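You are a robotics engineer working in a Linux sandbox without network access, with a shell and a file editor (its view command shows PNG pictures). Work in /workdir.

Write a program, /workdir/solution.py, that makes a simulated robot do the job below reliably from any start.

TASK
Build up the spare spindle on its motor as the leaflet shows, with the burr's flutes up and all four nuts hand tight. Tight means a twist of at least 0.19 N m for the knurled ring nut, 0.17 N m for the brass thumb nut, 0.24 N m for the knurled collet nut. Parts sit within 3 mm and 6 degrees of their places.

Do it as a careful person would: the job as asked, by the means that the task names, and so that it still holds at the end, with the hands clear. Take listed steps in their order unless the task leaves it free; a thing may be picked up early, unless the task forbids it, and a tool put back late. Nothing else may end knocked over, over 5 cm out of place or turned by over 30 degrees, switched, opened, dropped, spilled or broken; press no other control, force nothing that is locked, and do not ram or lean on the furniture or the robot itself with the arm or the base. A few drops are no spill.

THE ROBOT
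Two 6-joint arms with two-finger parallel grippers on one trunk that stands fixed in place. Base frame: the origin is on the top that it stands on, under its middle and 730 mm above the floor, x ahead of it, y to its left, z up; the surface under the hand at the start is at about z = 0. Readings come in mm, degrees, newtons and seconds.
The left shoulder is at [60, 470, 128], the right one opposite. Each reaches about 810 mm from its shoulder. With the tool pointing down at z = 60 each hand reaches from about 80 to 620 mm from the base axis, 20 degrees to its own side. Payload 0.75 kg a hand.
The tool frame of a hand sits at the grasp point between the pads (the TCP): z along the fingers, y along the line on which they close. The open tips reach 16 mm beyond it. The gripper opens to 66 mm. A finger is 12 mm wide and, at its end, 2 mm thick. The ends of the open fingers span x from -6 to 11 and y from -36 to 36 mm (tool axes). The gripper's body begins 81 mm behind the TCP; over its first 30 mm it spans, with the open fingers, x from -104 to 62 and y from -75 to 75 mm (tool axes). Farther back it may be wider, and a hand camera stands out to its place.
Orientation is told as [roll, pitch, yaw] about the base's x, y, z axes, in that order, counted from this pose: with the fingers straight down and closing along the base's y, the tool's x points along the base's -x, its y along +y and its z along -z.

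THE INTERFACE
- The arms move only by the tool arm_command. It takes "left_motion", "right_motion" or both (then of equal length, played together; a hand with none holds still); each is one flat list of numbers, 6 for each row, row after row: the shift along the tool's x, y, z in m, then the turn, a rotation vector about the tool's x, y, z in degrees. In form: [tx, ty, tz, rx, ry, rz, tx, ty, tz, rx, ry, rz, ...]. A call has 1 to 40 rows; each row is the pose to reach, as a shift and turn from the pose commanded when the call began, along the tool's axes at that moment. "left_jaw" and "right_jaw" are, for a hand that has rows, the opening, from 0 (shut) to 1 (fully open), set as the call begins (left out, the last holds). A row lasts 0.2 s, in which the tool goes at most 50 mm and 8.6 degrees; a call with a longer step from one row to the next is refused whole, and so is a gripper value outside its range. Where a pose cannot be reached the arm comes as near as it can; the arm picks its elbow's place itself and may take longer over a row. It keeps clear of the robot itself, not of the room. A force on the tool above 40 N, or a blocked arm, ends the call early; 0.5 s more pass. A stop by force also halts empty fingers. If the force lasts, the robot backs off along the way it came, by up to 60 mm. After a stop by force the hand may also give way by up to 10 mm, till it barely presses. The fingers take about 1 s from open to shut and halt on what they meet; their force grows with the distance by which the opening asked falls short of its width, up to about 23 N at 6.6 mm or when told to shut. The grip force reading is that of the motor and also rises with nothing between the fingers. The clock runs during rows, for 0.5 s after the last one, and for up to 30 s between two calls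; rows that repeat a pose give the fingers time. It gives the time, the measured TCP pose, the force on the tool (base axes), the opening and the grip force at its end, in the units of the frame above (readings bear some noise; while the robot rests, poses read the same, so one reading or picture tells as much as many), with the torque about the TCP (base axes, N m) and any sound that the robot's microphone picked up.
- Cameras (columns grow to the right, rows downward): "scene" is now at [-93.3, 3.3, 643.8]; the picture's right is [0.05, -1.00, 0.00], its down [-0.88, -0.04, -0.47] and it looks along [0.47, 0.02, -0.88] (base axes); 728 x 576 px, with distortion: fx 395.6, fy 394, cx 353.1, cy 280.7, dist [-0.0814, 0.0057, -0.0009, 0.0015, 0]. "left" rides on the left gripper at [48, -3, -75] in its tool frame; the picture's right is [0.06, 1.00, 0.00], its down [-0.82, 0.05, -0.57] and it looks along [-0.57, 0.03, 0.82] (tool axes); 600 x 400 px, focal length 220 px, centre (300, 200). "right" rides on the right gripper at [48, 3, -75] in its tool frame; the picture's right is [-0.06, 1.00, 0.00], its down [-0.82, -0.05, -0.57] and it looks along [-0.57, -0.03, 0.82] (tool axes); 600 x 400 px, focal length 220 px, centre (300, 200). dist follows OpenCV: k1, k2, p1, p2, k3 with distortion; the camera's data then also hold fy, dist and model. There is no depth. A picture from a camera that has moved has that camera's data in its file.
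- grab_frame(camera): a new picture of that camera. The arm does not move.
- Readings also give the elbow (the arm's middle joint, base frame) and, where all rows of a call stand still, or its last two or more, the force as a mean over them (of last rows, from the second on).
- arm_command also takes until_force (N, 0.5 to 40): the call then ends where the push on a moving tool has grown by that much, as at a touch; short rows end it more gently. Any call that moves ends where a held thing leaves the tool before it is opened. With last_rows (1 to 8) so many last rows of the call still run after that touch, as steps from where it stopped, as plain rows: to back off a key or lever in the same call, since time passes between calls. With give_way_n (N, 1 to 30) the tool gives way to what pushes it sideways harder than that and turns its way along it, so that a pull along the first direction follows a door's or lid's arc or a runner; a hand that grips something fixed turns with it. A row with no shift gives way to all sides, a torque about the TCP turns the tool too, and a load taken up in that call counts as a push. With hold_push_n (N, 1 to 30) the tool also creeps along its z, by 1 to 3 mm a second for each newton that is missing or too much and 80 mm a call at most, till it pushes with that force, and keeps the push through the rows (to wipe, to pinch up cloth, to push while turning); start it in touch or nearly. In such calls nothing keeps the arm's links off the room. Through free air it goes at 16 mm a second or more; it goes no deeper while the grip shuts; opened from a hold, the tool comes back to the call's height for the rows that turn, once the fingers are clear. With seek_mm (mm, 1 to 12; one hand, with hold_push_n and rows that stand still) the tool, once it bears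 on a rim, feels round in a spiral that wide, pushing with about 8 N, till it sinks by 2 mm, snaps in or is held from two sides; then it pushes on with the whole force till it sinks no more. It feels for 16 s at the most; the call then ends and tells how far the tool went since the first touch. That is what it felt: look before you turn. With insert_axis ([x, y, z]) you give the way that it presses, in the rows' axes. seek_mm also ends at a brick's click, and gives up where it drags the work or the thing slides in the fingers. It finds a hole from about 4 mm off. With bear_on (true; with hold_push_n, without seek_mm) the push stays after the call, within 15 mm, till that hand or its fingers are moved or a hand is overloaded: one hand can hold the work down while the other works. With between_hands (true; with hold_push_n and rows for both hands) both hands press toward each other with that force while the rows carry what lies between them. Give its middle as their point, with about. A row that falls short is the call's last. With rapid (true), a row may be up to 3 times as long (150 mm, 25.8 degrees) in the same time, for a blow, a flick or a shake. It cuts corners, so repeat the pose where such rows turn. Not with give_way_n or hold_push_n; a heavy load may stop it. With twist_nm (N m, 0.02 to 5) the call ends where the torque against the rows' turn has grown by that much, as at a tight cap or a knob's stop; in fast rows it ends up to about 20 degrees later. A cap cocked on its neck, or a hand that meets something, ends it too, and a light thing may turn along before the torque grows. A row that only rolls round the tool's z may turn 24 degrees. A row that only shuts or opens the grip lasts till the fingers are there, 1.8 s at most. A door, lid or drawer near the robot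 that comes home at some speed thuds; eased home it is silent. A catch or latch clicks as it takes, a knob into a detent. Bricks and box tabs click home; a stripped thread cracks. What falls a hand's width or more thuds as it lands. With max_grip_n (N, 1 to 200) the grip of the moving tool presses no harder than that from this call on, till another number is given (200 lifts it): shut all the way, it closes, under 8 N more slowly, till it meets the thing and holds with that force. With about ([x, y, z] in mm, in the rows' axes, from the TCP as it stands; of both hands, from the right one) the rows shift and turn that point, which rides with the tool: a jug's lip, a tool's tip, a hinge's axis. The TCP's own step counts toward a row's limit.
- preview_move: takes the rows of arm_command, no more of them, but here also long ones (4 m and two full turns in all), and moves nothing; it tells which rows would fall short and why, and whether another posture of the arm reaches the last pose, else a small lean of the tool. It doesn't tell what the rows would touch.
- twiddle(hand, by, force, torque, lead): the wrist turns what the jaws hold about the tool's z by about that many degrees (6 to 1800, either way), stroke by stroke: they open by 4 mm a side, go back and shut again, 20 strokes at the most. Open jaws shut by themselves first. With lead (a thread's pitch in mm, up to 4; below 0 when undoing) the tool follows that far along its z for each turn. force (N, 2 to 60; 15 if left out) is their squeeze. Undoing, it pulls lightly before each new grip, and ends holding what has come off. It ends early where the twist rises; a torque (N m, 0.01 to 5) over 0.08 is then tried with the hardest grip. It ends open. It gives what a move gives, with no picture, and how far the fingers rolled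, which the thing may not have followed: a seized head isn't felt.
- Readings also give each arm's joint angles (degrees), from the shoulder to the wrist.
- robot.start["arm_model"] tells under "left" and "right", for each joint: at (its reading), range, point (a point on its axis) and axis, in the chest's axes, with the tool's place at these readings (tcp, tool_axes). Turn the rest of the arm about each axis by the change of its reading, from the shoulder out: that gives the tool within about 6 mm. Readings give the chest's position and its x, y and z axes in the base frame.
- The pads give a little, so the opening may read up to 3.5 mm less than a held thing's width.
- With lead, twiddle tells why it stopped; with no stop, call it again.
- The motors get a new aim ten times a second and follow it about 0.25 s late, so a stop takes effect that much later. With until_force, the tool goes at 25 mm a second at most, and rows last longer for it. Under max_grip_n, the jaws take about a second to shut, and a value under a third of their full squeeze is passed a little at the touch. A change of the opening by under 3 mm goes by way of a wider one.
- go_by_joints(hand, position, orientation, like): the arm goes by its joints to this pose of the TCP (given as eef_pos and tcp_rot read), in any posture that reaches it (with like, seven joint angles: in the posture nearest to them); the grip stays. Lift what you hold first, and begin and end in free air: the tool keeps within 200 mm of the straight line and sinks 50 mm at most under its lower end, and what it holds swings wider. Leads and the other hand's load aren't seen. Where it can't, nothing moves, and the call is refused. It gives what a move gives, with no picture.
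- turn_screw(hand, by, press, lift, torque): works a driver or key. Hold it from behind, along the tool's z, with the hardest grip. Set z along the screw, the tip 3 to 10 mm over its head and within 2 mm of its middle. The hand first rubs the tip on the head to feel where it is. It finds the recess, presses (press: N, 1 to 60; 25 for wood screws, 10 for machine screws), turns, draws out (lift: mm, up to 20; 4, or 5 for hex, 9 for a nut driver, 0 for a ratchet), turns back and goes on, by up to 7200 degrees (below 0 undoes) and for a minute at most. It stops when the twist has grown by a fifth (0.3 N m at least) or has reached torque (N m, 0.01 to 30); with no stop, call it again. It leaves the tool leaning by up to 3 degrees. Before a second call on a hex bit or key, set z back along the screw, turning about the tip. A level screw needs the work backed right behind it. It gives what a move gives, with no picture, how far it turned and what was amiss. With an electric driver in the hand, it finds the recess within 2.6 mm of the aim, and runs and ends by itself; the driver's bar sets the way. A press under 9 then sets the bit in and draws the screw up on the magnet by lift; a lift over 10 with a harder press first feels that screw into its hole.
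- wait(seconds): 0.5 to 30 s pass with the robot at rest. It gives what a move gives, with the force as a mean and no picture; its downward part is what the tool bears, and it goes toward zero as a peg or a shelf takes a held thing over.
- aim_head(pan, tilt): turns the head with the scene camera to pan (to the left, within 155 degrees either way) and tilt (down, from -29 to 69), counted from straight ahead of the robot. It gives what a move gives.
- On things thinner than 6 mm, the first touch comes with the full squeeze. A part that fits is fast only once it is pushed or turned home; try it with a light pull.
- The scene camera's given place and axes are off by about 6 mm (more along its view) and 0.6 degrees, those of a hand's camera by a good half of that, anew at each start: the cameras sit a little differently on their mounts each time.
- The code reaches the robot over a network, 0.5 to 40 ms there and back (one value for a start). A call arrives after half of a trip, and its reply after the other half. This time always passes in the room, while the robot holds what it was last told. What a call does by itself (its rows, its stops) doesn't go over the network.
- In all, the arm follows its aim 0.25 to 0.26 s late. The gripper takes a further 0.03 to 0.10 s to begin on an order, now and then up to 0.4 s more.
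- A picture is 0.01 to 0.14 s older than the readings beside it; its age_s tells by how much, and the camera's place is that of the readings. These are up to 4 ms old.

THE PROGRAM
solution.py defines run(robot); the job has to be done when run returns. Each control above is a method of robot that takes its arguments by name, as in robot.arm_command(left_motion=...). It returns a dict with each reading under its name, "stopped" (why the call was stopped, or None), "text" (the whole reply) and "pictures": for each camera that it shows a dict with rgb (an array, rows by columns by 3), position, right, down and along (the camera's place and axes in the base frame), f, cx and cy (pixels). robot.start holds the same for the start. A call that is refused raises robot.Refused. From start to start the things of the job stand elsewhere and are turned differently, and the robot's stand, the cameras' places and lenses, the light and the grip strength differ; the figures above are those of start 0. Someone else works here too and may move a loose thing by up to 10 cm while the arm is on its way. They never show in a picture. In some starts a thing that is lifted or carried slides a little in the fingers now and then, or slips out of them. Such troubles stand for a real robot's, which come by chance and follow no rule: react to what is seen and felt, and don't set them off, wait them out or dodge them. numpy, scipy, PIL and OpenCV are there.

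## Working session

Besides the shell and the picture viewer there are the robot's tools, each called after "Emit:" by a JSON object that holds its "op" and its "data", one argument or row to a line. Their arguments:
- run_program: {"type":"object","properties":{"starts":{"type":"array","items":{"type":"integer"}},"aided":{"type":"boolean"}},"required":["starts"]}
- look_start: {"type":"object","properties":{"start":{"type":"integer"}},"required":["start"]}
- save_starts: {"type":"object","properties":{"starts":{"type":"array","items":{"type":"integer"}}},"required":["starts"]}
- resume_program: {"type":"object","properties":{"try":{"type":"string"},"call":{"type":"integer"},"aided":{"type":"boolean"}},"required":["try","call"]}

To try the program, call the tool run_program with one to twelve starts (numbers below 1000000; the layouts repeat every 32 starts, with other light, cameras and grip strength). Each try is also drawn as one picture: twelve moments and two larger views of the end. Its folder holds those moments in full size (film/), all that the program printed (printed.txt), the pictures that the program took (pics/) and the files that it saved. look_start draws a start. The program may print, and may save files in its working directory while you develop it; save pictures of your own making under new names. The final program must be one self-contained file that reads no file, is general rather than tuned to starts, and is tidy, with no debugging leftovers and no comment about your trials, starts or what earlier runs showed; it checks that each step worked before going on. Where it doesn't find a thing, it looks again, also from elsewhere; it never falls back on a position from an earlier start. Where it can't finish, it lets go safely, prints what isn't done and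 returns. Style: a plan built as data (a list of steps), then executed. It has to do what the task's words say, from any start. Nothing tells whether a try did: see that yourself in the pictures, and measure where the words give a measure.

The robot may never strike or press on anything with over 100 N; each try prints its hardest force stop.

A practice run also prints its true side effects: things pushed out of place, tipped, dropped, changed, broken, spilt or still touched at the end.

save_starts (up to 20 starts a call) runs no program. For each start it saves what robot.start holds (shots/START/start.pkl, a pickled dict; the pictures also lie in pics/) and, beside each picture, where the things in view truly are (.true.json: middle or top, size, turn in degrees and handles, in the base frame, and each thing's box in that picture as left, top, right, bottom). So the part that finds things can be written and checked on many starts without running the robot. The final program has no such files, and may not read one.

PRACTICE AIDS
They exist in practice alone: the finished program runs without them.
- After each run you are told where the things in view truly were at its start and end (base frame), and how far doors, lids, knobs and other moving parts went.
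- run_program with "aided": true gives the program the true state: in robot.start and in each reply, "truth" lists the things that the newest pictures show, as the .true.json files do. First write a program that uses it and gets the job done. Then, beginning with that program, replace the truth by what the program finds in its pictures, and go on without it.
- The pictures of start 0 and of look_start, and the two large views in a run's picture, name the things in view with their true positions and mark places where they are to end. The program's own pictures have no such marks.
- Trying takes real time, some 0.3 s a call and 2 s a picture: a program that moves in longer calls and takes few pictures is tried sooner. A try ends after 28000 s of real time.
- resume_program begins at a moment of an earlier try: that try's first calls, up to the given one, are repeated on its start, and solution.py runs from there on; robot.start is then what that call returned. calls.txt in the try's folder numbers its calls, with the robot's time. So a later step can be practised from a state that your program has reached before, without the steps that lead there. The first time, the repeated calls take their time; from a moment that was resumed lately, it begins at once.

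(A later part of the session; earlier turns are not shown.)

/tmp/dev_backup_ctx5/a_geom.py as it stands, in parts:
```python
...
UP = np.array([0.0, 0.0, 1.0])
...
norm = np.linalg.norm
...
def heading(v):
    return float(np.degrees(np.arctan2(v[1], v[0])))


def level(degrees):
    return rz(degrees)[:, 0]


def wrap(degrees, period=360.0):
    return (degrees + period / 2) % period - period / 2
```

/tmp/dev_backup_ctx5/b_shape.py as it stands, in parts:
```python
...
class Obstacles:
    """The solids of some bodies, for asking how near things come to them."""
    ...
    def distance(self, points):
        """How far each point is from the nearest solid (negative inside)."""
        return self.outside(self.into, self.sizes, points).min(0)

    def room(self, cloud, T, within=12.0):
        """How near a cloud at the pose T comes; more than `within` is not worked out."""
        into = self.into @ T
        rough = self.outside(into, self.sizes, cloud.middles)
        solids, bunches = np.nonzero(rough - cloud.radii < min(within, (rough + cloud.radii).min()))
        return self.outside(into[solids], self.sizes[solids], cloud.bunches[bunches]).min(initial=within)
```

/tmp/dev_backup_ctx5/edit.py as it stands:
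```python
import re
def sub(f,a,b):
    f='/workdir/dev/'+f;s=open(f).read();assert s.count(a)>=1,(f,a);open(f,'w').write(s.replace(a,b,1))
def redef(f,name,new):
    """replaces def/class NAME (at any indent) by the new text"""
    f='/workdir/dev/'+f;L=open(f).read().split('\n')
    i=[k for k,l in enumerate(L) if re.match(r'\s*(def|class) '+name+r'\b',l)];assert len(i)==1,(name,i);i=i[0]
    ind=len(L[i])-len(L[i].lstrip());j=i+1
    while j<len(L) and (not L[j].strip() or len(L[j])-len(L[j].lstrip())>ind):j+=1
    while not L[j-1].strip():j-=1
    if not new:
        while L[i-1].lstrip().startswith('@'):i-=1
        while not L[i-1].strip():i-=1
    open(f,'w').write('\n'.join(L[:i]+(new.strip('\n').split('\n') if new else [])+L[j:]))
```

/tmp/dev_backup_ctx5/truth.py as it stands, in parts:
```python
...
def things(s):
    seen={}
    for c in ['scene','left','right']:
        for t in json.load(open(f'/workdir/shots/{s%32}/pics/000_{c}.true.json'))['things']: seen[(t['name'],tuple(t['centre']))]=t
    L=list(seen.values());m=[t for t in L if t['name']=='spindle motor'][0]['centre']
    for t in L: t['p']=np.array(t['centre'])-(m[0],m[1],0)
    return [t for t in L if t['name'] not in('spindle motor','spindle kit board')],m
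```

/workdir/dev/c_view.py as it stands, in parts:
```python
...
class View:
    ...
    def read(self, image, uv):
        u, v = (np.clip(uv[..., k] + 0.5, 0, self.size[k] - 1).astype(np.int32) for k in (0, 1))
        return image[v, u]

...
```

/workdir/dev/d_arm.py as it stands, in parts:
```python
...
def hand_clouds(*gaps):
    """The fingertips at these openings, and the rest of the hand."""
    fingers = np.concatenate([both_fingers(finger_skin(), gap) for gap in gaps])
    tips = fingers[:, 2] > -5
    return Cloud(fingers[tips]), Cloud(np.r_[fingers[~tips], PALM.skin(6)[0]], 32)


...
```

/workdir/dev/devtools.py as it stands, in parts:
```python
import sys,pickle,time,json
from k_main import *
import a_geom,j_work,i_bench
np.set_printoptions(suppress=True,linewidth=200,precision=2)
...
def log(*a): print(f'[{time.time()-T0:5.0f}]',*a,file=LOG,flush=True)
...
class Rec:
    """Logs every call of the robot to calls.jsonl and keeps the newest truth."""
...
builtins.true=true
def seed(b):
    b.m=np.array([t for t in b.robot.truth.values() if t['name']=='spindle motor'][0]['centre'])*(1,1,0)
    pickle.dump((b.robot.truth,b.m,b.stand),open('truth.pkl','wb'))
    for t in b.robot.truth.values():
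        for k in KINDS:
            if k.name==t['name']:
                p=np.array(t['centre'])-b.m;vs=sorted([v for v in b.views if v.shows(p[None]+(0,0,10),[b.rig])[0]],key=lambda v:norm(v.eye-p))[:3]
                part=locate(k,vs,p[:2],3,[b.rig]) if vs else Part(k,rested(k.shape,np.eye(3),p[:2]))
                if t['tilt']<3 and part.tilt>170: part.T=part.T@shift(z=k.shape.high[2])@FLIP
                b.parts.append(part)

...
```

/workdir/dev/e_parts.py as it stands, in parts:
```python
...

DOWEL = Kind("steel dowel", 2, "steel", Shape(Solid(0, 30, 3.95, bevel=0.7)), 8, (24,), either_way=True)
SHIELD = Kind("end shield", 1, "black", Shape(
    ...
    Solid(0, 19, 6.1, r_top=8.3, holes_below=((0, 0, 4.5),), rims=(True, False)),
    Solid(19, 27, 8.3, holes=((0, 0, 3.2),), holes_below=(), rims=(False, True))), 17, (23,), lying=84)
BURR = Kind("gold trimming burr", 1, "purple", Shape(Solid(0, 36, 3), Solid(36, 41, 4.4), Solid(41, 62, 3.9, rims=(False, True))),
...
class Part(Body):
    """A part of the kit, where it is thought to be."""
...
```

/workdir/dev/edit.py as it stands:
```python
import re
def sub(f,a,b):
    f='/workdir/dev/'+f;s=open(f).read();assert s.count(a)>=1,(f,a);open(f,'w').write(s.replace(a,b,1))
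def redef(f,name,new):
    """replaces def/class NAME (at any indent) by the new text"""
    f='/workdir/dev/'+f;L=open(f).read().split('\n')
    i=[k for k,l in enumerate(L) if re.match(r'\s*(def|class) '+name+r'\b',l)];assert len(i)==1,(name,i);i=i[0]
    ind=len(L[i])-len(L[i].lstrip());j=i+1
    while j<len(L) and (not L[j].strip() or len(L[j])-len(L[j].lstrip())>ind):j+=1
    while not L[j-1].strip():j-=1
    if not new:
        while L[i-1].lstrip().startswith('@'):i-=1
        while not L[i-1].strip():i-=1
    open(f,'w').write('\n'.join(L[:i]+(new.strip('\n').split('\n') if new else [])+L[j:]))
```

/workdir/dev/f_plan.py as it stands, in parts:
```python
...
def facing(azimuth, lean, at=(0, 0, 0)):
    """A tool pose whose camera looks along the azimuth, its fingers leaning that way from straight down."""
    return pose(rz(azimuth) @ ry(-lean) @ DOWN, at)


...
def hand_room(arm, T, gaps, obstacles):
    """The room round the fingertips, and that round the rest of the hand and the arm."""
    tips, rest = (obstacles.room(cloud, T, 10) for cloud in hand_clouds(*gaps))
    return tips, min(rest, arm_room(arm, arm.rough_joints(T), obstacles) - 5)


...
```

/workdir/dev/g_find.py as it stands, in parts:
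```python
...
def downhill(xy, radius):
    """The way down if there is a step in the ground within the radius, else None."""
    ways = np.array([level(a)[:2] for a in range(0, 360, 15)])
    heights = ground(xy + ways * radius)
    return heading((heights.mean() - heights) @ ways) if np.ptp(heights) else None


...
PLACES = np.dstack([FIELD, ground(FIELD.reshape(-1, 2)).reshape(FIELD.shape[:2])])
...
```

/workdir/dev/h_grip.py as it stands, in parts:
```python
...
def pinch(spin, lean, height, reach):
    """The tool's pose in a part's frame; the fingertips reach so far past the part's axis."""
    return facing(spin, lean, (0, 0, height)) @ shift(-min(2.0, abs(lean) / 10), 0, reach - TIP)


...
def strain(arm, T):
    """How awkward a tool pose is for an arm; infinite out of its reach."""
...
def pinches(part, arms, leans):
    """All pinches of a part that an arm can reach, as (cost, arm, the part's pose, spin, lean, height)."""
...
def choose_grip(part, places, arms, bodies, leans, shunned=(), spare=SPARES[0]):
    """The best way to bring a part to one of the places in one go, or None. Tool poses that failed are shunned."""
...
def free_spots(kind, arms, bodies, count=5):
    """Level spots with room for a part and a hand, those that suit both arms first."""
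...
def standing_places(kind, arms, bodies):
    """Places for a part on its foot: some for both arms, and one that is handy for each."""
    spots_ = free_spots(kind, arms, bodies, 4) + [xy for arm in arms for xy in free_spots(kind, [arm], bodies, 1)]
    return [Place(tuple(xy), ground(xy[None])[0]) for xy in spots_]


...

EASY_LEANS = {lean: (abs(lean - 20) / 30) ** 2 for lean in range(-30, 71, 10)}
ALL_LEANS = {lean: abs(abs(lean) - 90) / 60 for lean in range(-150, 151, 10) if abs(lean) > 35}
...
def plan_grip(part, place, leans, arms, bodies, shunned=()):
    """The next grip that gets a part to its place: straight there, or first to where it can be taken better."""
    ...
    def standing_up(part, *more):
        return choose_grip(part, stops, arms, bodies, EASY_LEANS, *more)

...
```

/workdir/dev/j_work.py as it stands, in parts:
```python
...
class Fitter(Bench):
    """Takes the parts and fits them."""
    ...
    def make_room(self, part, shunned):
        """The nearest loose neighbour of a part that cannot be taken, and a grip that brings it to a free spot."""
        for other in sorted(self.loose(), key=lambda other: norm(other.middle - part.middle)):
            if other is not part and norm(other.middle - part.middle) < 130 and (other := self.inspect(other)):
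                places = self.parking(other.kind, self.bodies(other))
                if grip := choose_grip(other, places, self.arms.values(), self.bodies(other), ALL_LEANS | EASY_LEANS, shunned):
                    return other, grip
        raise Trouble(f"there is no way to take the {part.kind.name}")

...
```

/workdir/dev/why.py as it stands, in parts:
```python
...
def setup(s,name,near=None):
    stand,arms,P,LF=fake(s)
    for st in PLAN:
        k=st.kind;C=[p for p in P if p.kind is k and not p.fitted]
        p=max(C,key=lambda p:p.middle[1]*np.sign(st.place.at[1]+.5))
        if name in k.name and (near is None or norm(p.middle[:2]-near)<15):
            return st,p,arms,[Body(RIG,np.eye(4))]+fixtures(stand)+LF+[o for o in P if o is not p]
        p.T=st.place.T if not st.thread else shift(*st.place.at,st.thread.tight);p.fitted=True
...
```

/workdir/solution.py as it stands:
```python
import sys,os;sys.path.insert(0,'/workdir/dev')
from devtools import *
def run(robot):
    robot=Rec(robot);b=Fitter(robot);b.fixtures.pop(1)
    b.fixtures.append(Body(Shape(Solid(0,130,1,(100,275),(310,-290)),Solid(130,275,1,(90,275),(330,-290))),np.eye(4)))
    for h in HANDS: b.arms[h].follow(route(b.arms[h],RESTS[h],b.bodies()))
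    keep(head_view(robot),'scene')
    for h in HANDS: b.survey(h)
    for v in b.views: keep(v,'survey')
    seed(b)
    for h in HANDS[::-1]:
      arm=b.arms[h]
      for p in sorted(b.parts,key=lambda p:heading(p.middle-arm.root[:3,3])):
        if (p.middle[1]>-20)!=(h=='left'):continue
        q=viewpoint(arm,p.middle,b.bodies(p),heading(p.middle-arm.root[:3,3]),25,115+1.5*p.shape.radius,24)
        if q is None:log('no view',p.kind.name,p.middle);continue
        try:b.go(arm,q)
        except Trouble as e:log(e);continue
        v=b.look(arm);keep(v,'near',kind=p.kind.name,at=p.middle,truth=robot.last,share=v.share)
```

```bash
cd /workdir/dev; python - <<'EOF'
from edit import *
sub('e_parts.py',"8, (24,), either_way=True)","8, (24, 15), either_way=True)")
sub('e_parts.py',"17, (23,), lying=84)","17, (23, 15), lying=84)")
EOF
export OPENBLAS_NUM_THREADS=1; cat > /tmp/t.py <<'EOF'
import sys;sys.path.insert(0,'/workdir/dev')
from why import *
st,p,arms,B=setup(28,'spring collet');g=plan_grip(p,st.place,st.leans,arms,B);print(g and (g.cost,g.place.at))
st,p,arms,B=setup(11,'housing');k=p.kind;O=Obstacles(B)
print(p.T)
for sd in standing_places(k,arms,B):
    g=choose_grip(Part(k,sd.T),[st.place],arms,B,EASY_LEANS);print(np.round(sd.at),g and g.cost)
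for cost,arm,T,spin,lean,h in pinches(p,arms,EASY_LEANS)[:8]:
    for reach in REACHES[::3]:
        take=T@pinch(spin,lean,h,reach);print(round(cost,1),round(spin),lean,h,reach,np.round(hand_room(arm,take,(58,66),O),1),np.round([min(Obstacles([p]).room(c,take,3) for c in hand_clouds(64))],1))
EOF
python /tmp/t.py
```

```text
(np.float64(17.01930942505052), (np.float64(-15.0), np.float64(228.0)))
[[   0.93    0.28   -0.24 -100.81]
 [  -0.22    0.94    0.24  326.81]
 [   0.3    -0.17    0.94   10.29]
 [   0.      0.      0.      1.  ]]
[-231. -204.] 1.819529502682761
[-231.  132.] 0.7900217884337424
[-15. 180.] 0.47306048045690685
[-15. 252.] 0.6897061023171923
[-15. 228.] 0.6125048101772265
[-231. -252.] 2.9985197542497364
3.0 -30 -20 64 6 [10.   4.2] [-4.8]
3.0 -30 -20 64 1.5 [10.   2.7] [-4.]
3.0 -30 -20 64 -3 [10.   1.3] [-4.]
3.2 -30 -10 64 6 [ 10.  -18.1] [-3.7]
3.2 -30 -10 64 1.5 [ 10.  -19.7] [-3.3]
3.2 -30 -10 64 -3 [ 10.  -21.2] [-1.8]
3.4 -30 -30 64 6 [10. 10.] [-4.3]
3.4 -30 -30 64 1.5 [10. 10.] [-4.2]
3.4 -30 -30 64 -3 [10. 10.] [-4.1]
3.5 -30 -20 48 6 [10. 10.] [-4.3]
3.5 -30 -20 48 1.5 [10. 10.] [-3.9]
3.5 -30 -20 48 -3 [10. 10.] [-4.7]
3.8 -15 -20 64 6 [10. 10.] [-4.8]
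3.8 -15 -20 64 1.5 [10. 10.] [-4.7]
3.8 -15 -20 64 -3 [10. 10.] [-4.8]
3.9 315 -20 64 6 [ 10.  -12.8] [0.2]
3.9 315 -20 64 1.5 [ 10.  -14.8] [1.3]
3.9 315 -20 64 -3 [ 10.  -16.8] [1.7]
3.9 -30 -30 48 6 [10. 10.] [-4.3]
3.9 -30 -30 48 1.5 [10. 10.] [-4.3]
3.9 -30 -30 48 -3 [10. 10.] [-4.6]
4.0 -15 -10 64 6 [10.  -3.7] [-4.7]
4.0 -15 -10 64 1.5 [10.  -4.7] [-4.4]
4.0 -15 -10 64 -3 [10.  -5.5] [-4.6]
```

```bash
cd /workdir/dev; python - <<'EOF'
from edit import *
sub('h_grip.py',"for lean in range(-30, 71, 10)}","for lean in range(-20, 71, 10)}\nWIDE_LEANS = EASY_LEANS | {lean: -lean / 15 for lean in range(-60, -29, 10)}")
sub('h_grip.py',"return choose_grip(part, stops, arms, bodies, EASY_LEANS, *more)","return choose_grip(part, stops, arms, bodies, WIDE_LEANS, *more)")
sub('j_work.py',"ALL_LEANS | EASY_LEANS","ALL_LEANS | WIDE_LEANS")
EOF
export OPENBLAS_NUM_THREADS=1; cat > /tmp/t.py <<'EOF'
import sys;sys.path.insert(0,'/workdir/dev')
from why import *
import cProfile,pstats
st,p,arms,B=setup(11,'housing');g=plan_grip(p,st.place,st.leans,arms,B);print(g and (g.cost,g.place.at,g.hold))
st,p,arms,B=setup(20,'thumb',np.array([159,-268]))
cProfile.run('g=plan_grip(p,st.place,st.leans,arms,B)','/tmp/prof');pstats.Stats('/tmp/prof').sort_stats('cumtime').print_stats(22)
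EOF
python /tmp/t.py | cut -c1-150 | grep -v '^$'
```

```text
(np.float64(10.403459281151326), (np.float64(-15.0), np.float64(180.0)), array([[ -0.38,   0.66,   0.64, -39.14],
       [  0.87,   0.5 ,   0.  ,   0.  ],
       [ -0.32,   0.56,  -0.77,  59.23],
       [  0.  ,   0.  ,   0.  ,   1.  ]]))
Mon Dec 21 22:05:37 2026    /tmp/prof
         7716288 function calls (7706494 primitive calls) in 24.998 seconds
   Ordered by: cumulative time
   List reduced from 168 to 22 due to restriction <22>
   ncalls  tottime  percall  cumtime  percall filename:lineno(function)
        1    0.000    0.000   24.998   24.998 {built-in method builtins.exec}
        1    0.000    0.000   24.998   24.998 <string>:1(<module>)
        1    0.000    0.000   24.998   24.998 /workdir/dev/h_grip.py:189(plan_grip)
       21    0.023    0.001   13.057    0.622 /workdir/dev/h_grip.py:109(choose_grip)
        2    0.000    0.000   12.512    6.256 /workdir/dev/h_grip.py:199(priced)
       30    0.000    0.000   12.512    0.417 /workdir/dev/h_grip.py:202(<genexpr>)
        5    1.194    0.239   11.935    2.387 /workdir/dev/h_grip.py:144(free_spots)
        7    0.000    0.000   11.909    1.701 /workdir/dev/h_grip.py:196(standing_up)
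       93    0.045    0.000   10.581    0.114 /workdir/dev/h_grip.py:74(best_put)
        1    0.000    0.000    7.404    7.404 /workdir/dev/h_grip.py:162(standing_places)
     3343    0.061    0.000    7.271    0.002 /workdir/dev/f_plan.py:90(hand_room)
    21347    4.746    0.000    5.777    0.000 /workdir/dev/b_shape.py:191(outside)
     7432    0.565    0.000    5.192    0.001 /workdir/dev/b_shape.py:201(room)
    10029    0.024    0.000    4.941    0.000 /workdir/dev/f_plan.py:92(<genexpr>)
      376    0.428    0.001    4.652    0.012 /workdir/dev/h_grip.py:63(ways_to_put)
        1    0.000    0.000    4.536    4.536 /workdir/dev/h_grip.py:168(lying_places)
   272556    0.188    0.000    4.449    0.000 /workdir/dev/a_geom.py:37(rz)
   279838    0.838    0.000    4.372    0.000 /workdir/dev/a_geom.py:25(turn)
   251719    0.306    0.000    4.190    0.000 /workdir/dev/a_geom.py:94(level)
    27428    0.171    0.000    3.368    0.000 /workdir/dev/h_grip.py:21(strain)
   279838    3.087    0.000    3.087    0.000 {Rodrigues}
```

```bash
cd /workdir/dev; python - <<'EOF'
from edit import *
redef('a_geom.py','level','''def level(degrees):
    """The level direction, or directions, at these headings."""
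    radians = np.radians(degrees)
    return np.array([np.cos(radians), np.sin(radians), 0 * radians]).T
''')
sub('g_find.py',"ways = np.array([level(a)[:2] for a in range(0, 360, 15)])","ways = level(np.arange(0, 360, 15))[:, :2]")
redef('h_grip.py','free_spots','''def free_spots(kind, arms, bodies, count):
    """Level spots with room for a part and a hand, first those that suit all of these arms."""
    obstacles, found = Obstacles(bodies), []
    round_it = np.concatenate([r * level(np.arange(0, 360, 20)) for r in (0, kind.shape.radius + 10, kind.shape.radius + 26)])
    for at in PLACES[30:-30:8, 50:-50:8].reshape(-1, 3):
        if at[2] <= MAT and downhill(at[:2], kind.shape.radius + 8) is None and obstacles.distance(at + 7 * UP + round_it).min() > 6:
            strains = [min(strain(arm, facing(heading(at - arm.root[:3, 3]), lean, at + 25 * UP)) + lean / 25
                           for lean in (0, 25)) for arm in arms]
            crowding = max(0, 110 - obstacles.distance(at + [115 * UP])[0]) / 12
            found.append((np.minimum(strains, 7).sum() + crowding + (at[2] < MAT), at[:2]))
    chosen = []
    for _, xy in sorted(found, key=lambda entry: entry[0]):
        if len(chosen) < count and all(norm(xy - other) > 70 for other in chosen):
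            chosen.append(xy)
    return chosen
''')
EOF
cat > build.py <<'EOF'
"""build.py dev|final [steps] -> /workdir/solution.py"""
import sys,re,os
os.chdir('/workdir/dev')
F='a_geom b_shape c_view d_arm e_parts f_plan g_find h_grip i_bench j_work k_main'.split()
def text(dev):
    out=[]
    for f in F:
        L=[l for l in open(f+'.py').read().split('\n') if not re.match(r'from [a-k]_\w+ import \*',l) and (dev or not l.endswith('# dev'))]
        out.append('\n'.join(L).strip('\n'))
    return re.sub(r'\n{4,}','\n\n\n','\n\n\n'.join(out))+'\n'
if sys.argv[1]=='final':
    open('/workdir/solution.py','w').write(text(False))
else:
    d=open('devtools.py').read();d=d[:d.index('def seed(b)')]
    d='\n'.join(l for l in d.split('\n') if not l.startswith(('from k_main','import a_geom','sys.path.insert')))
    extra=open(sys.argv[2]).read() if len(sys.argv)>2 else ''
    open('/workdir/solution.py','w').write(text(True)+d+open('runner.txt').read()+extra)
EOF
cat > runner.txt <<'EOF'

_run=run
_init=Fitter.__init__
def _dev_init(s,robot):
    L=[t for t in robot.truth.values() if t['name']=='spindle motor']
    s.m=np.array(L[0]['centre'])*(1,1,0) if L else np.zeros(3)
    robot.last=getattr(robot.__dict__,'get')('last',[]);robot.fitter=s
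    _init(s,robot)
Fitter.__init__=_dev_init
def run(robot):
    robot=Rec(robot)
    try: _run(robot)
    except Exception:
        import traceback;log(traceback.format_exc());print(traceback.format_exc()[-600:])
    log('END cpu',round(time.process_time()),robot.fitter.now())
EOF
python build.py final; python -c "
import ast;ast.parse(open('/workdir/solution.py').read())"; wc /workdir/solution.py; python -m pyflakes /workdir/solution.py 2>&1 | head; python build.py dev; cd /tmp; python -c "
import sys;sys.path.insert(0,'/workdir');import solution"; cd /workdir/dev; python - <<'EOF'
from truth import things
for s in range(32):
    L,m=things(s);print(s,int(m[0]),[(t['name'][-6:],round(t['tilt'])) for t in L if t['tilt']>3 and 'leaf' not in t['name']])
EOF
```

```text
 2031 12512 97513 /workdir/solution.py
python3.13: No module named pyflakes
0 240 []
1 190 [('shield', 8)]
2 290 [('spacer', 27), ('mb nut', 180)]
3 290 [(' dowel', 90), ('shield', 7)]
4 290 [('shield', 6), ('ousing', 90), ('t ring', 26)]
5 290 [('mb nut', 56)]
6 290 [('earing', 24), ('spacer', 27), ('ng nut', 20)]
7 290 [('shield', 9), ('earing', 18)]
8 290 []
9 290 [('shield', 7), ('collet', 83), ('mb nut', 90), ('et nut', 90)]
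10 290 [('shield', 8)]
11 290 [('shield', 9), ('ousing', 20)]
12 290 [('earing', 17), ('ng nut', 33), ('mb nut', 52)]
13 240 [('shield', 8), ('ousing', 82)]
14 290 [(' dowel', 90), ('shield', 6), ('earing', 17), ('ousing', 90), ('t ring', 23)]
15 190 [(' dowel', 90), ('shield', 11)]
16 290 [(' dowel', 27), ('shield', 7), ('et nut', 90)]
17 290 [('shield', 9), ('earing', 20), ('t ring', 36), ('mb nut', 47)]
18 240 [('shield', 10)]
19 290 [('shield', 6)]
20 290 [('shield', 6), ('earing', 16), ('ousing', 90), ('mb nut', 90)]
21 290 [('earing', 18), ('mb nut', 90)]
22 290 [('earing', 18)]
23 290 [(' dowel', 90), ('shield', 8), ('ousing', 90), ('t ring', 37), ('collet', 83)]
24 290 [(' dowel', 90), ('shield', 10), ('earing', 25), ('ng nut', 31)]
25 290 [('shield', 8), ('earing', 27), ('earing', 22)]
26 290 [(' dowel', 90)]
27 190 []
28 290 [('spacer', 28), ('ousing', 90), ('t ring', 35), ('collet', 86)]
29 240 [('spacer', 22), ('ousing', 90), ('collet', 83)]
30 290 [('t ring', 38)]
31 190 [('t ring', 34), ('mb nut', 45)]
```

Emit:
{"op": "run_program", "data": {
  "starts": [0,8,27,1,18,42],
  "aided": true
}}

```text
start 0: the program ran to its end; ended at 2058 s after 1298 calls; force stops 0; side effects: none; picture: runs/016_start0/film.png
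truly, at the start (base frame, mm): steel dowel middle [431.0, 133.0, 15.0], turned -173.0 degrees; steel dowel middle [237.0, -265.0, 27.0], turned 54.0 degrees; end shield middle [315.0, 195.0, 23.0], turned -90.0 degrees; ball bearing middle [369.0, 316.0, 18.0], turned 41.0 degrees; ball bearing middle [275.0, 453.0, 6.0], turned -129.0 degrees; brass spacer middle [421.0, 240.0, 8.0], turned 28.0 degrees; nose housing middle [188.0, 225.0, 50.0], turned 150.0 degrees; dust ring middle [342.0, 41.0, 17.0], turned 95.0 degrees; spring collet middle [280.0, -180.0, 26.0], turned -89.0 degrees; gold trimming burr middle [335.0, -260.0, 43.0], turned -90.0 degrees; knurled ring nut middle [182.0, -289.0, 18.0], turned 91.0 degrees; brass thumb nut middle [255.0, -350.0, 8.0], turned 137.0 degrees; brass thumb nut middle [179.0, -66.0, 20.0], turned -8.0 degrees; knurled collet nut middle [370.0, -34.0, 24.0], turned -29.0 degrees; spindle motor middle [240.0, 30.0, 114.0], turned -90.0 degrees; spindle kit board middle [255.0, 30.0, 12.0], turned -90.0 degrees
truly, at the end (base frame, mm): steel dowel middle [216.0, -1.0, 97.0], turned 78.0 degrees; end shield middle [244.0, 28.0, 105.0], turned -88.0 degrees; nose housing middle [243.0, 27.0, 142.0], turned 92.0 degrees; dust ring middle [243.0, 28.0, 185.0], turned 150.0 degrees; spring collet middle [280.0, -180.0, 26.0], turned -90.0 degrees; gold trimming burr middle [335.0, -260.0, 43.0], turned -90.0 degrees; brass thumb nut middle [245.0, -21.0, 188.0], turned 0.0 degrees; brass thumb nut middle [242.0, 76.0, 187.0], turned -114.0 degrees; knurled collet nut middle [370.0, -34.0, 24.0], turned -29.0 degrees; spindle leaflet middle [526.0, -280.0, 133.0], turned -91.0 degrees; yellow tray middle [420.0, -755.0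, 27.0], turned -90.0 degrees
Stopped: the dust ring could not be fitted (the dust ring is nowhere to be seen).
Not done: dust ring, spring collet, gold trimming burr, knurled collet nut.

start 8: the program ran to its end; ended at 614 s after 116 calls; force stops 0; side effects: none; picture: runs/016_start8/film.png
truly, at the start (base frame, mm): steel dowel middle [411.0, 91.0, 27.0], turned -40.0 degrees; steel dowel middle [190.0, 34.0, 27.0], turned -67.0 degrees; end shield middle [365.0, 195.0, 23.0], turned -90.0 degrees; ball bearing middle [88.0, 208.0, 6.0], turned 95.0 degrees; ball bearing middle [474.0, 347.0, 6.0], turned 135.0 degrees; brass spacer middle [245.0, 360.0, 20.0], turned -175.0 degrees; nose housing middle [224.0, 238.0, 50.0], turned -178.0 degrees; dust ring middle [193.0, 89.0, 17.0], turned 83.0 degrees; spring collet middle [327.0, -279.0, 26.0], turned 85.0 degrees; gold trimming burr middle [385.0, -260.0, 43.0], turned -90.0 degrees; knurled ring nut middle [460.0, 208.0, 6.0], turned 16.0 degrees; brass thumb nut middle [447.0, 53.0, 8.0], turned 146.0 degrees; brass thumb nut middle [429.0, -94.0, 20.0], turned -18.0 degrees; knurled collet nut middle [401.0, -342.0, 12.0], turned -120.0 degrees; spindle motor middle [290.0, 30.0, 114.0], turned -90.0 degrees; spindle kit board middle [305.0, 30.0, 12.0], turned -90.0 degrees
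truly, at the end (base frame, mm): steel dowel middle [411.0, 91.0, 27.0], turned -40.0 degrees; steel dowel middle [190.0, 34.0, 27.0], turned -67.0 degrees; end shield middle [365.0, 195.0, 23.0], turned -90.0 degrees; ball bearing middle [88.0, 208.0, 6.0], turned 95.0 degrees; ball bearing middle [474.0, 347.0, 6.0], turned 135.0 degrees; brass spacer middle [394.0, 330.0, 20.0], turned -165.0 degrees; nose housing middle [224.0, 238.0, 50.0], turned -178.0 degrees; dust ring middle [193.0, 89.0, 17.0], turned 83.0 degrees; spring collet middle [327.0, -279.0, 26.0], turned 85.0 degrees; gold trimming burr middle [385.0, -260.0, 43.0], turned -90.0 degrees; knurled ring nut middle [460.0, 208.0, 6.0], turned 16.0 degrees; brass thumb nut middle [429.0, -94.0, 20.0], turned -18.0 degrees; knurled collet nut middle [401.0, -342.0, 12.0], turned -120.0 degrees; spindle leaflet middle [581.0, -269.0, 133.0], turned -90.0 degrees
Stopped: the steel dowel could not be fitted (there is no way to take the steel dowel).
Not done: steel dowel, steel dowel, end shield, ball bearing, brass spacer, ball bearing, knurled ring nut, nose housing, brass thumb nut, brass thumb nut, dust ring, spring collet, gold trimming burr, knurled collet nut.

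start 27: the program ran to its end; ended at 841 s after 505 calls; force stops 0; side effects: none; picture: runs/016_start27/film.png
truly, at the start (base frame, mm): steel dowel middle [161.0, -106.0, 27.0], turned 17.0 degrees; steel dowel middle [258.0, -306.0, 27.0], turned -14.0 degrees; end shield middle [254.0, 341.0, 23.0], turned -33.0 degrees; ball bearing middle [384.0, 74.0, 6.0], turned -116.0 degrees; ball bearing middle [465.0, 233.0, 6.0], turned 87.0 degrees; brass spacer middle [37.0, 323.0, 8.0], turned 130.0 degrees; nose housing middle [100.0, 221.0, 50.0], turned -48.0 degrees; dust ring middle [332.0, -284.0, 17.0], turned 87.0 degrees; spring collet middle [134.0, -229.0, 26.0], turned 154.0 degrees; gold trimming burr middle [285.0, -260.0, 43.0], turned -90.0 degrees; knurled ring nut middle [331.0, -144.0, 18.0], turned 171.0 degrees; brass thumb nut middle [211.0, -131.0, 20.0], turned 106.0 degrees; brass thumb nut middle [230.0, -73.0, 20.0], turned -98.0 degrees; knurled collet nut middle [243.0, -264.0, 24.0], turned 37.0 degrees; spindle motor middle [190.0, 30.0, 114.0], turned -90.0 degrees; spindle kit board middle [205.0, 30.0, 12.0], turned -90.0 degrees
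truly, at the end (base frame, mm): steel dowel middle [162.0, 1.0, 97.0], turned -50.0 degrees; end shield middle [191.0, 29.0, 105.0], turned -90.0 degrees; nose housing middle [191.0, 29.0, 142.0], turned -90.0 degrees; dust ring middle [332.0, -284.0, 17.0], turned 87.0 degrees; spring collet middle [134.0, -229.0, 26.0], turned 154.0 degrees; gold trimming burr middle [285.0, -260.0, 43.0], turned -90.0 degrees; brass thumb nut middle [211.0, -131.0, 20.0], turned 106.0 degrees; brass thumb nut middle [103.0, 185.0, 20.0], turned -128.0 degrees; knurled collet nut middle [243.0, -264.0, 24.0], turned 37.0 degrees; spindle motor middle [190.0, 29.0, 114.0], turned -90.0 degrees; spindle kit board middle [205.0, 30.0, 12.0], turned -90.0 degrees
Stopped: the brass thumb nut could not be fitted (no free way for the right arm).
Not done: brass thumb nut, brass thumb nut, dust ring, spring collet, gold trimming burr, knurled collet nut.

start 1: the program ran to its end; ended at 1288 s after 996 calls; force stops 0; side effects: none; picture: runs/016_start1/film.png
truly, at the start (base frame, mm): steel dowel middle [136.0, -78.0, 27.0], turned 6.0 degrees; steel dowel middle [343.0, -168.0, 15.0], turned 131.0 degrees; end shield middle [374.0, 355.0, 18.0], turned 79.0 degrees; ball bearing middle [273.0, 408.0, 6.0], turned 73.0 degrees; ball bearing middle [29.0, 247.0, 6.0], turned -31.0 degrees; brass spacer middle [295.0, 223.0, 20.0], turned -62.0 degrees; nose housing middle [185.0, 181.0, 50.0], turned -12.0 degrees; dust ring middle [238.0, -216.0, 17.0], turned 77.0 degrees; spring collet middle [105.0, -288.0, 26.0], turned -154.0 degrees; gold trimming burr middle [285.0, -260.0, 43.0], turned -90.0 degrees; knurled ring nut middle [156.0, -238.0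, 18.0], turned 24.0 degrees; brass thumb nut middle [229.0, -331.0, 8.0], turned 84.0 degrees; brass thumb nut middle [283.0, -301.0, 20.0], turned -143.0 degrees; knurled collet nut middle [107.0, -176.0, 24.0], turned -152.0 degrees; spindle motor middle [190.0, 30.0, 114.0], turned -90.0 degrees; spindle leaflet middle [471.0, -202.0, 133.0], turned -91.0 degrees
truly, at the end (base frame, mm): steel dowel middle [219.0, 58.0, 97.0], turned -75.0 degrees; steel dowel middle [163.0, 2.0, 97.0], turned 101.0 degrees; end shield middle [191.0, 31.0, 105.0], turned 90.0 degrees; nose housing middle [191.0, 31.0, 142.0], turned -91.0 degrees; dust ring middle [190.0, 30.0, 185.0], turned 141.0 degrees; spring collet middle [190.0, 30.0, 215.0], turned -116.0 degrees; gold trimming burr middle [191.0, 30.0, 233.0], turned -55.0 degrees; brass thumb nut middle [190.0, -19.0, 188.0], turned 83.0 degrees; brass thumb nut middle [191.0, 79.0, 188.0], turned -151.0 degrees; knurled collet nut middle [190.0, 30.0, 220.0], turned 155.0 degrees; spindle leaflet middle [471.0, -202.0, 133.0], turned -91.0 degrees; yellow tray middle [370.0, -755.0, 27.0], turned -90.0 degrees
The spindle is built up.

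start 18: the program ran to its end; ended at 1226 s after 929 calls; force stops 0; side effects: none; picture: runs/016_start18/film.png
truly, at the start (base frame, mm): steel dowel middle [144.0, 124.0, 27.0], turned -45.0 degrees; steel dowel middle [152.0, -144.0, 27.0], turned -169.0 degrees; end shield middle [390.0, 53.0, 22.0], turned -132.0 degrees; ball bearing middle [35.0, 234.0, 6.0], turned 144.0 degrees; ball bearing middle [471.0, 213.0, 6.0], turned 93.0 degrees; brass spacer middle [410.0, 255.0, 8.0], turned -4.0 degrees; nose housing middle [264.0, 349.0, 50.0], turned 83.0 degrees; dust ring middle [300.0, -375.0, 5.0], turned -123.0 degrees; spring collet middle [397.0, -308.0, 14.0], turned 92.0 degrees; gold trimming burr middle [335.0, -260.0, 43.0], turned -90.0 degrees; knurled ring nut middle [320.0, 202.0, 18.0], turned 74.0 degrees; brass thumb nut middle [85.0, 144.0, 8.0], turned -79.0 degrees; brass thumb nut middle [367.0, -134.0, 20.0], turned -172.0 degrees; knurled collet nut middle [285.0, -209.0, 24.0], turned -77.0 degrees; spindle leaflet middle [524.0, -270.0, 133.0], turned -90.0 degrees; spindle motor middle [240.0, 30.0, 114.0], turned -90.0 degrees
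truly, at the end (base frame, mm): steel dowel middle [269.0, 57.0, 97.0], turned -100.0 degrees; steel dowel middle [212.0, 2.0, 97.0], turned 112.0 degrees; end shield middle [240.0, 29.0, 105.0], turned -91.0 degrees; nose housing middle [240.0, 29.0, 142.0], turned 89.0 degrees; dust ring middle [241.0, 30.0, 185.0], turned -9.0 degrees; spring collet middle [240.0, 30.0, 215.0], turned 98.0 degrees; gold trimming burr middle [241.0, 30.0, 233.0], turned -50.0 degrees; brass thumb nut middle [241.0, 79.0, 187.0], turned -174.0 degrees; brass thumb nut middle [240.0, -19.0, 188.0], turned 78.0 degrees; knurled collet nut middle [240.0, 29.0, 220.0], turned -42.0 degrees; spindle leaflet middle [524.0, -270.0, 133.0], turned -90.0 degrees
The spindle is built up.

start 42: the program ran to its end; ended at 1312 s after 1016 calls; force stops 0; side effects: none; picture: runs/016_start42/film.png
truly, at the start (base frame, mm): steel dowel middle [265.0, -171.0, 27.0], turned -109.0 degrees; steel dowel middle [212.0, -181.0, 27.0], turned -54.0 degrees; end shield middle [146.0, 168.0, 19.0], turned -4.0 degrees; ball bearing middle [396.0, 274.0, 18.0], turned 76.0 degrees; ball bearing middle [529.0, 199.0, 6.0], turned 50.0 degrees; brass spacer middle [350.0, 134.0, 20.0], turned -178.0 degrees; nose housing middle [255.0, 410.0, 38.0], turned -90.0 degrees; dust ring middle [32.0, -116.0, 5.0], turned 28.0 degrees; spring collet middle [440.0, -317.0, 14.0], turned -143.0 degrees; gold trimming burr middle [385.0, -260.0, 43.0], turned -90.0 degrees; knurled ring nut middle [283.0, 229.0, 18.0], turned 16.0 degrees; brass thumb nut middle [319.0, -96.0, 20.0], turned -127.0 degrees; brass thumb nut middle [317.0, -338.0, 8.0], turned 98.0 degrees; knurled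 collet nut middle [479.0, 0.0, 12.0], turned -171.0 degrees; spindle motor middle [290.0, 30.0, 114.0], turned -90.0 degrees; spindle kit board middle [305.0, 30.0, 12.0], turned -90.0 degrees
truly, at the end (base frame, mm): steel dowel middle [318.0, 58.0, 97.0], turned 173.0 degrees; end shield middle [290.0, 30.0, 105.0], turned 90.0 degrees; nose housing middle [290.0, 31.0, 142.0], turned -91.0 degrees; dust ring middle [290.0, 31.0, 185.0], turned -35.0 degrees; spring collet middle [290.0, 30.0, 215.0], turned -121.0 degrees; gold trimming burr middle [291.0, 30.0, 233.0], turned -16.0 degrees; brass thumb nut middle [291.0, 79.0, 188.0], turned -150.0 degrees; brass thumb nut middle [290.0, -19.0, 188.0], turned 171.0 degrees; knurled collet nut middle [290.0, 30.0, 220.0], turned 157.0 degrees; spindle leaflet middle [575.0, -253.0, 133.0], turned -90.0 degrees
The spindle is built up.
```

```bash
cd /workdir; cd runs; for s in 0 8 27 1 18 42; do echo "##### $s"; grep -E "==|TROUBLE|END|  #|found" 016_start$s/log.txt | cut -c1-220 | head -60; done
```

```text
##### 0
[  134]   found [(' bearing', [129.0, 286.0, 18.0], 0, 0.85), (' bearing', [35.0, 423.0, 6.0], 0, 0.74), ('ring nut', [-59.0, -319.0, 18.0], 0, 0.71), ('ust ring', [102.0, 11.0, 17.0], 0, 0.63), ('ing burr', [95.0, -290.
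[  134] == steel dowel (47.0, 27)
[  222] == steel dowel (115.2, 60)
[  284] == end shield (157.2, 90)
[  434] == ball bearing (234.9, 162)
[  518] == brass spacer (286.9, 199)
[  608] == ball bearing (335.7, 244)
[  692] == knurled ring nut (386.8, 292)
[  873]   # 368 arm_command stopped in row 3 (left hand): the torque grew by the amount asked; the commanded pose is now the measured one
[  893] == nose housing (519.2, 380)
[  997] == brass thumb nut (577.8, 439)
[ 1248]   # 521 arm_command stopped in row 3 (left hand): the torque grew by the amount asked; the commanded pose is now the measured one
[ 1362] == brass thumb nut (749.4, 565)
[ 1608]   # 633 arm_command stopped in row 11 (right hand): the torque grew by the amount asked; the commanded pose is now the measured one
[ 1699]   # 649 arm_command stopped in row 4 (right hand): the torque grew by the amount asked; the commanded pose is now the measured one
[ 1794]   # 663 arm_command stopped in row 4 (right hand): the torque grew by the amount asked; the commanded pose is now the measured one
[ 1857]   # 678 arm_command stopped in row 3 (right hand): the torque grew by the amount asked; the commanded pose is now the measured one
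[ 2074] == dust ring (955.8, 749)
[ 2173]   TROUBLE the dust ring does not go into its place (1012.8, 803)
[ 2316]   TROUBLE the dust ring does not go into its place (1081.2, 871)
[ 2342]   TROUBLE the dust ring is not between the fingers (1099.2, 883)
[ 2352]   TROUBLE the dust ring is not where it was (1106.5, 887)
[ 2357]   found [] unclear []
[ 2425]   found [('ing burr', [95.0, -290.0, 42.0], 1, 0.75), ('llet nut', [130.0, -64.0, 24.0], 0, 0.72), ('g collet', [40.0, -210.0, 26.0], 0, 0.7)] unclear []
[ 2501]   found [('ing burr', [95.0, -290.0, 42.0], 1, 0.79), ('g collet', [40.0, -211.0, 25.0], 0, 0.73), ('llet nut', [130.0, -65.0, 24.0], 4, 0.65)] unclear []
[ 2579]   found [('ing burr', [95.0, -290.0, 42.0], 1, 0.63), ('llet nut', [130.0, -64.0, 24.0], 0, 0.77), ('g collet', [40.0, -210.0, 26.0], 0, 0.65)] unclear []
[ 2579]   TROUBLE the dust ring is nowhere to be seen (1263.3, 961)
[ 2643]   found [('ing burr', [94.0, -291.0, 42.0], 3, 0.78), ('g collet', [40.0, -210.0, 25.0], 0, 0.77), ('llet nut', [130.0, -65.0, 24.0], 0, 0.64)] unclear []
[ 2716]   found [('ing burr', [95.0, -290.0, 43.0], 1, 0.67), ('llet nut', [130.0, -64.0, 24.0], 0, 0.76), ('g collet', [40.0, -210.0, 26.0], 0, 0.69)] unclear []
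[ 2716]   TROUBLE the dust ring is nowhere to be seen (1373.5, 1009)
[ 2774]   found [('ing burr', [94.0, -291.0, 42.0], 2, 0.71), ('llet nut', [130.0, -64.0, 24.0], 3, 0.69), ('g collet', [40.0, -210.0, 25.0], 0, 0.87)] unclear []
[ 2840]   found [('ing burr', [95.0, -290.0, 43.0], 2, 0.67), ('llet nut', [130.0, -64.0, 24.0], 0, 0.73), ('g collet', [40.0, -210.0, 26.0], 0, 0.69)] unclear []
[ 2840]   TROUBLE the dust ring is nowhere to be seen (1483.6, 1057)
[ 2922]   found [('ing burr', [93.0, -291.0, 42.0], 5, 0.61), ('llet nut', [130.0, -64.0, 24.0], 0, 0.7), ('g collet', [40.0, -210.0, 25.0], 0, 0.77)] unclear []
[ 2986]   found [('ing burr', [95.0, -290.0, 42.0], 1, 0.68), ('llet nut', [130.0, -64.0, 24.0], 0, 0.73), ('g collet', [40.0, -210.0, 26.0], 0, 0.67)] unclear []
[ 2986]   TROUBLE the dust ring is nowhere to be seen (1594.3, 1105)
[ 3050]   found [('ing burr', [95.0, -290.0, 42.0], 1, 0.79), ('g collet', [40.0, -210.0, 25.0], 0, 0.81), ('llet nut', [130.0, -64.0, 24.0], 0, 0.64)] unclear []
[ 3117]   found [('ing burr', [95.0, -290.0, 42.0], 2, 0.73), ('llet nut', [130.0, -64.0, 24.0], 0, 0.76), ('g collet', [40.0, -210.0, 26.0], 0, 0.68)] unclear []
[ 3117]   TROUBLE the dust ring is nowhere to be seen (1705.8, 1153)
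[ 3189]   found [('ing burr', [95.0, -290.0, 42.0], 2, 0.69), ('g collet', [40.0, -211.0, 25.0], 0, 0.77), ('llet nut', [130.0, -64.0, 24.0], 0, 0.61)] unclear []
[ 3257]   found [('ing burr', [95.0, -290.0, 44.0], 1, 0.63), ('llet nut', [130.0, -64.0, 24.0], 0, 0.76), ('g collet', [40.0, -210.0, 26.0], 0, 0.67)] unclear []
[ 3257]   TROUBLE the dust ring is nowhere to be seen (1819.3, 1201)
[ 3325]   found [('ing burr', [94.0, -291.0, 42.0], 1, 0.69), ('g collet', [40.0, -210.0, 25.0], 0, 0.78), ('llet nut', [130.0, -64.0, 24.0], 3, 0.68)] unclear []
[ 3391]   found [('ing burr', [95.0, -290.0, 42.0], 1, 0.63), ('llet nut', [130.0, -64.0, 24.0], 0, 0.79), ('g collet', [40.0, -210.0, 26.0], 0, 0.69)] unclear []
[ 3391]   TROUBLE the dust ring is nowhere to be seen (1931.8, 1249)
[ 3458]   found [('ing burr', [94.0, -291.0, 42.0], 3, 0.7), ('g collet', [40.0, -210.0, 25.0], 0, 0.79), ('llet nut', [130.0, -64.0, 24.0], 0, 0.69)] unclear []
[ 3529]   found [('ing burr', [95.0, -290.0, 42.0], 0, 0.67), ('llet nut', [130.0, -64.0, 24.0], 0, 0.74), ('g collet', [40.0, -210.0, 26.0], 0, 0.64)] unclear []
[ 3529]   TROUBLE the dust ring is nowhere to be seen (2045.3, 1297)
[ 3539] END cpu 389 (2058.1, 1298)
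##### 8
[  161]   found [(' bearing', [-202.0, 179.0, 6.0], 0, 0.82), (' bearing', [184.0, 316.0, 6.0], 0, 0.69), ('ring nut', [170.0, 178.0, 5.0], 0, 0.49), ('ust ring', [-97.0, 58.0, 17.0], 0, 0.74), ('ing burr', [95.0, -290.0
[  202] == steel dowel (96.8, 34)
[  402]   TROUBLE there is no way to take the steel dowel (186.5, 71)
[  486]   TROUBLE there is no way to take the steel dowel (224.6, 75)
[  555]   TROUBLE there is no way to take the steel dowel (262.4, 79)
[  636]   TROUBLE there is no way to take the steel dowel (307.2, 85)
[  713]   TROUBLE there is no way to take the steel dowel (345.3, 89)
[  789]   TROUBLE there is no way to take the steel dowel (383.4, 93)
[  857]   TROUBLE there is no way to take the steel dowel (421.6, 97)
[  929]   TROUBLE there is no way to take the steel dowel (459.8, 101)
[  995]   TROUBLE there is no way to take the steel dowel (497.9, 105)
[ 1071]   TROUBLE there is no way to take the steel dowel (542.5, 111)
[ 1135]   TROUBLE there is no way to take the steel dowel (580.4, 115)
[ 1157] END cpu 580 (613.5, 116)
##### 27
[  158]   found [(' bearing', [194.0, 43.0, 6.0], 0, 0.79), (' bearing', [278.0, 202.0, 6.0], 0, 0.6), ('ring nut', [141.0, -174.0, 17.0], 0, 0.62), ('ust ring', [142.0, -314.0, 17.0], 0, 0.71), ('ing burr', [95.0, -290.
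[  158] == steel dowel (49.5, 27)
[  339] == steel dowel (157.2, 89)
[  407] == end shield (203.2, 118)
[  612] == ball bearing (294.8, 179)
[  696] == brass spacer (346.1, 221)
[  748]   # 231 arm_command left hand out of reach, approached as far as the arm can: row 4 (row 4: the arm would meet the robot's body; short by 9.0 mm and 0.0 degrees)
[  748]   TROUBLE the left arm fell short of its way (389.0, 232)
[  785]   # 239 arm_command left hand out of reach, approached as far as the arm can: row 4 (row 4: the arm would meet the robot's body; short by 5.0 mm and 0.0 degrees)
[  786]   TROUBLE the left arm fell short of its way (417.6, 240)
[  837]   # 252 arm_command left hand out of reach, approached as far as the arm can: row 4 (row 4: the arm would meet the robot's body; short by 10.0 mm and 0.0 degrees)
[  837]   TROUBLE the left arm fell short of its way (460.3, 253)
[  879]   # 264 arm_command left hand out of reach, approached as far as the arm can: row 4 (row 4: the arm would meet the robot's body; short by 4.0 mm and 0.0 degrees)
[  880]   TROUBLE the left arm fell short of its way (497.0, 265)
[ 1031] == ball bearing (590.8, 328)
[ 1117] == knurled ring nut (632.9, 365)
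[ 1295]   # 432 arm_command stopped in row 9 (right hand): the torque grew by the amount asked; the commanded pose is now the measured one
[ 1312] == nose housing (743.3, 442)
[ 1420] == brass thumb nut (799.5, 484)
[ 1484]   TROUBLE no free way for the right arm (840.5, 505)
[ 1485]   TROUBLE no free way for the right arm (840.5, 505)
[ 1486]   TROUBLE no free way for the right arm (840.5, 505)
[ 1486]   TROUBLE no free way for the right arm (840.5, 505)
[ 1487]   TROUBLE no free way for the right arm (840.5, 505)
[ 1488]   TROUBLE no free way for the right arm (840.5, 505)
[ 1488]   TROUBLE no free way for the right arm (840.5, 505)
[ 1489]   TROUBLE no free way for the right arm (840.5, 505)
[ 1490]   TROUBLE no free way for the right arm (840.5, 505)
[ 1491]   TROUBLE no free way for the right arm (840.5, 505)
[ 1492]   TROUBLE no free way for the right arm (840.5, 505)
[ 1492] END cpu 225 (840.5, 505)
##### 1
[  161]   found [(' bearing', [-161.0, 217.0, 6.0], 0, 0.86), (' bearing', [83.0, 377.0, 6.0], 0, 0.76), ('ring nut', [-34.0, -268.0, 18.0], 0, 0.69), ('ust ring', [48.0, -246.0, 18.0], 0, 0.69), ('ing burr', [95.0, -290
[  161] == steel dowel (48.8, 27)
[  259] == steel dowel (130.2, 57)
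[  335] == end shield (183.4, 93)
[  551] == ball bearing (296.3, 203)
[  640] == brass spacer (350.8, 240)
[  732] == ball bearing (404.6, 289)
[  803] == knurled ring nut (447.9, 324)
[  952]   # 385 arm_command stopped in row 4 (right hand): the torque grew by the amount asked; the commanded pose is now the measured one
[ 1192] == nose housing (586.2, 448)
[ 1370] == brass thumb nut (672.2, 539)
[ 1677]   # 633 arm_command stopped in row 3 (left hand): the torque grew by the amount asked; the commanded pose is now the measured one
[ 1749] == brass thumb nut (855.2, 657)
[ 1993]   # 729 arm_command stopped in row 6 (right hand): the torque grew by the amount asked; the commanded pose is now the measured one
[ 2088] == dust ring (996.1, 767)
[ 2143] == spring collet (1032.1, 794)
[ 2382] == gold trimming burr (1117.1, 866)
[ 2474] == knurled collet nut (1158.4, 898)
[ 2716]   # 984 arm_command stopped in row 6 (left hand): the torque grew by the amount asked; the commanded pose is now the measured one
[ 2741] END cpu 154 (1288.4, 996)
##### 18
[  139]   found [(' bearing', [231.0, 182.0, 6.0], 0, 0.75), (' bearing', [-206.0, 204.0, 6.0], 0, 0.9), ('ring nut', [80.0, 172.0, 18.0], 0, 0.67), ('ust ring', [60.0, -406.0, 5.0], 0, 0.83), ('ing burr', [95.0, -290.0,
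[  139] == steel dowel (46.7, 27)
[  229] == steel dowel (119.3, 60)
[  266]   TROUBLE the steel dowel has slid in the fingers (151.6, 74)
[  392] == end shield (240.2, 121)
[  606] == ball bearing (357.1, 239)
[  707] == brass spacer (426.8, 289)
[  794] == ball bearing (481.0, 331)
[  856] == knurled ring nut (520.8, 363)
[ 1028]   # 431 arm_command stopped in row 6 (left hand): the torque grew by the amount asked; the commanded pose is now the measured one
[ 1048] == nose housing (626.5, 441)
[ 1143] == brass thumb nut (673.0, 480)
[ 1346]   # 560 arm_command stopped in row 4 (left hand): the torque grew by the amount asked; the commanded pose is now the measured one
[ 1375]   # 575 arm_command stopped in row 2 (left hand): the torque grew by the amount asked; the commanded pose is now the measured one
[ 1423] == brass thumb nut (816.2, 593)
[ 1618]   # 666 arm_command stopped in row 3 (right hand): the torque grew by the amount asked; the commanded pose is now the measured one
[ 1877]   # 746 arm_command stopped in row 2 (right hand): the torque grew by the amount asked; the commanded pose is now the measured one
[ 1918] == dust ring (996.7, 764)
[ 1987] == spring collet (1036.1, 792)
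[ 2038] == gold trimming burr (1070.9, 818)
[ 2104] == knurled collet nut (1110.6, 847)
[ 2300]   # 912 arm_command stopped in row 3 (left hand): the torque grew by the amount asked; the commanded pose is now the measured one
[ 2349] END cpu 147 (1226.3, 929)
##### 42
[  129]   found [(' bearing', [106.0, 243.0, 18.0], 0, 0.8), (' bearing', [240.0, 169.0, 7.0], 0, 0.69), ('ring nut', [-7.0, 199.0, 18.0], 0, 0.64), ('ust ring', [-257.0, -146.0, 5.0], 0, 0.83), ('ing burr', [96.0, -290.
[  129] == steel dowel (48.9, 27)
[  225] == steel dowel (121.1, 61)
[  291] == end shield (166.9, 96)
[  332]   # 107 arm_command stopped in row 4 (left hand): the held thing left the tool; the commanded pose is now the measured one
[  332]   TROUBLE the end shield slipped from the fingers (200.7, 107)
[  343]   found [('d shield', [-143.0, 140.0, 18.0], 7, 0.94)] unclear []
[  483] == ball bearing (290.7, 180)
[  613]   TROUBLE the ball bearing does not go into its place (361.6, 246)
[  724] == brass spacer (432.7, 305)
[  793] == ball bearing (474.3, 340)
[  874] == knurled ring nut (531.1, 384)
[ 1025]   # 454 arm_command stopped in row 3 (left hand): the torque grew by the amount asked; the commanded pose is now the measured one
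[ 1290]   # 525 arm_command stopped in row 3 (left hand): the torque grew by the amount asked; the commanded pose is now the measured one
[ 1315] == nose housing (685.6, 536)
[ 1437] == brass thumb nut (748.8, 596)
[ 1719]   # 696 arm_command stopped in row 3 (left hand): the torque grew by the amount asked; the commanded pose is now the measured one
[ 1789] == brass thumb nut (921.6, 716)
[ 2036]   # 792 arm_command stopped in row 3 (right hand): the torque grew by the amount asked; the commanded pose is now the measured one
[ 2160] == dust ring (1073.9, 841)
[ 2237] == spring collet (1110.8, 868)
[ 2312] == gold trimming burr (1148.5, 896)
[ 2411] == knurled collet nut (1192.4, 928)
[ 2635]   # 1002 arm_command stopped in row 4 (left hand): the torque grew by the amount asked; the commanded pose is now the measured one
[ 2673] END cpu 148 (1312.4, 1016)
```

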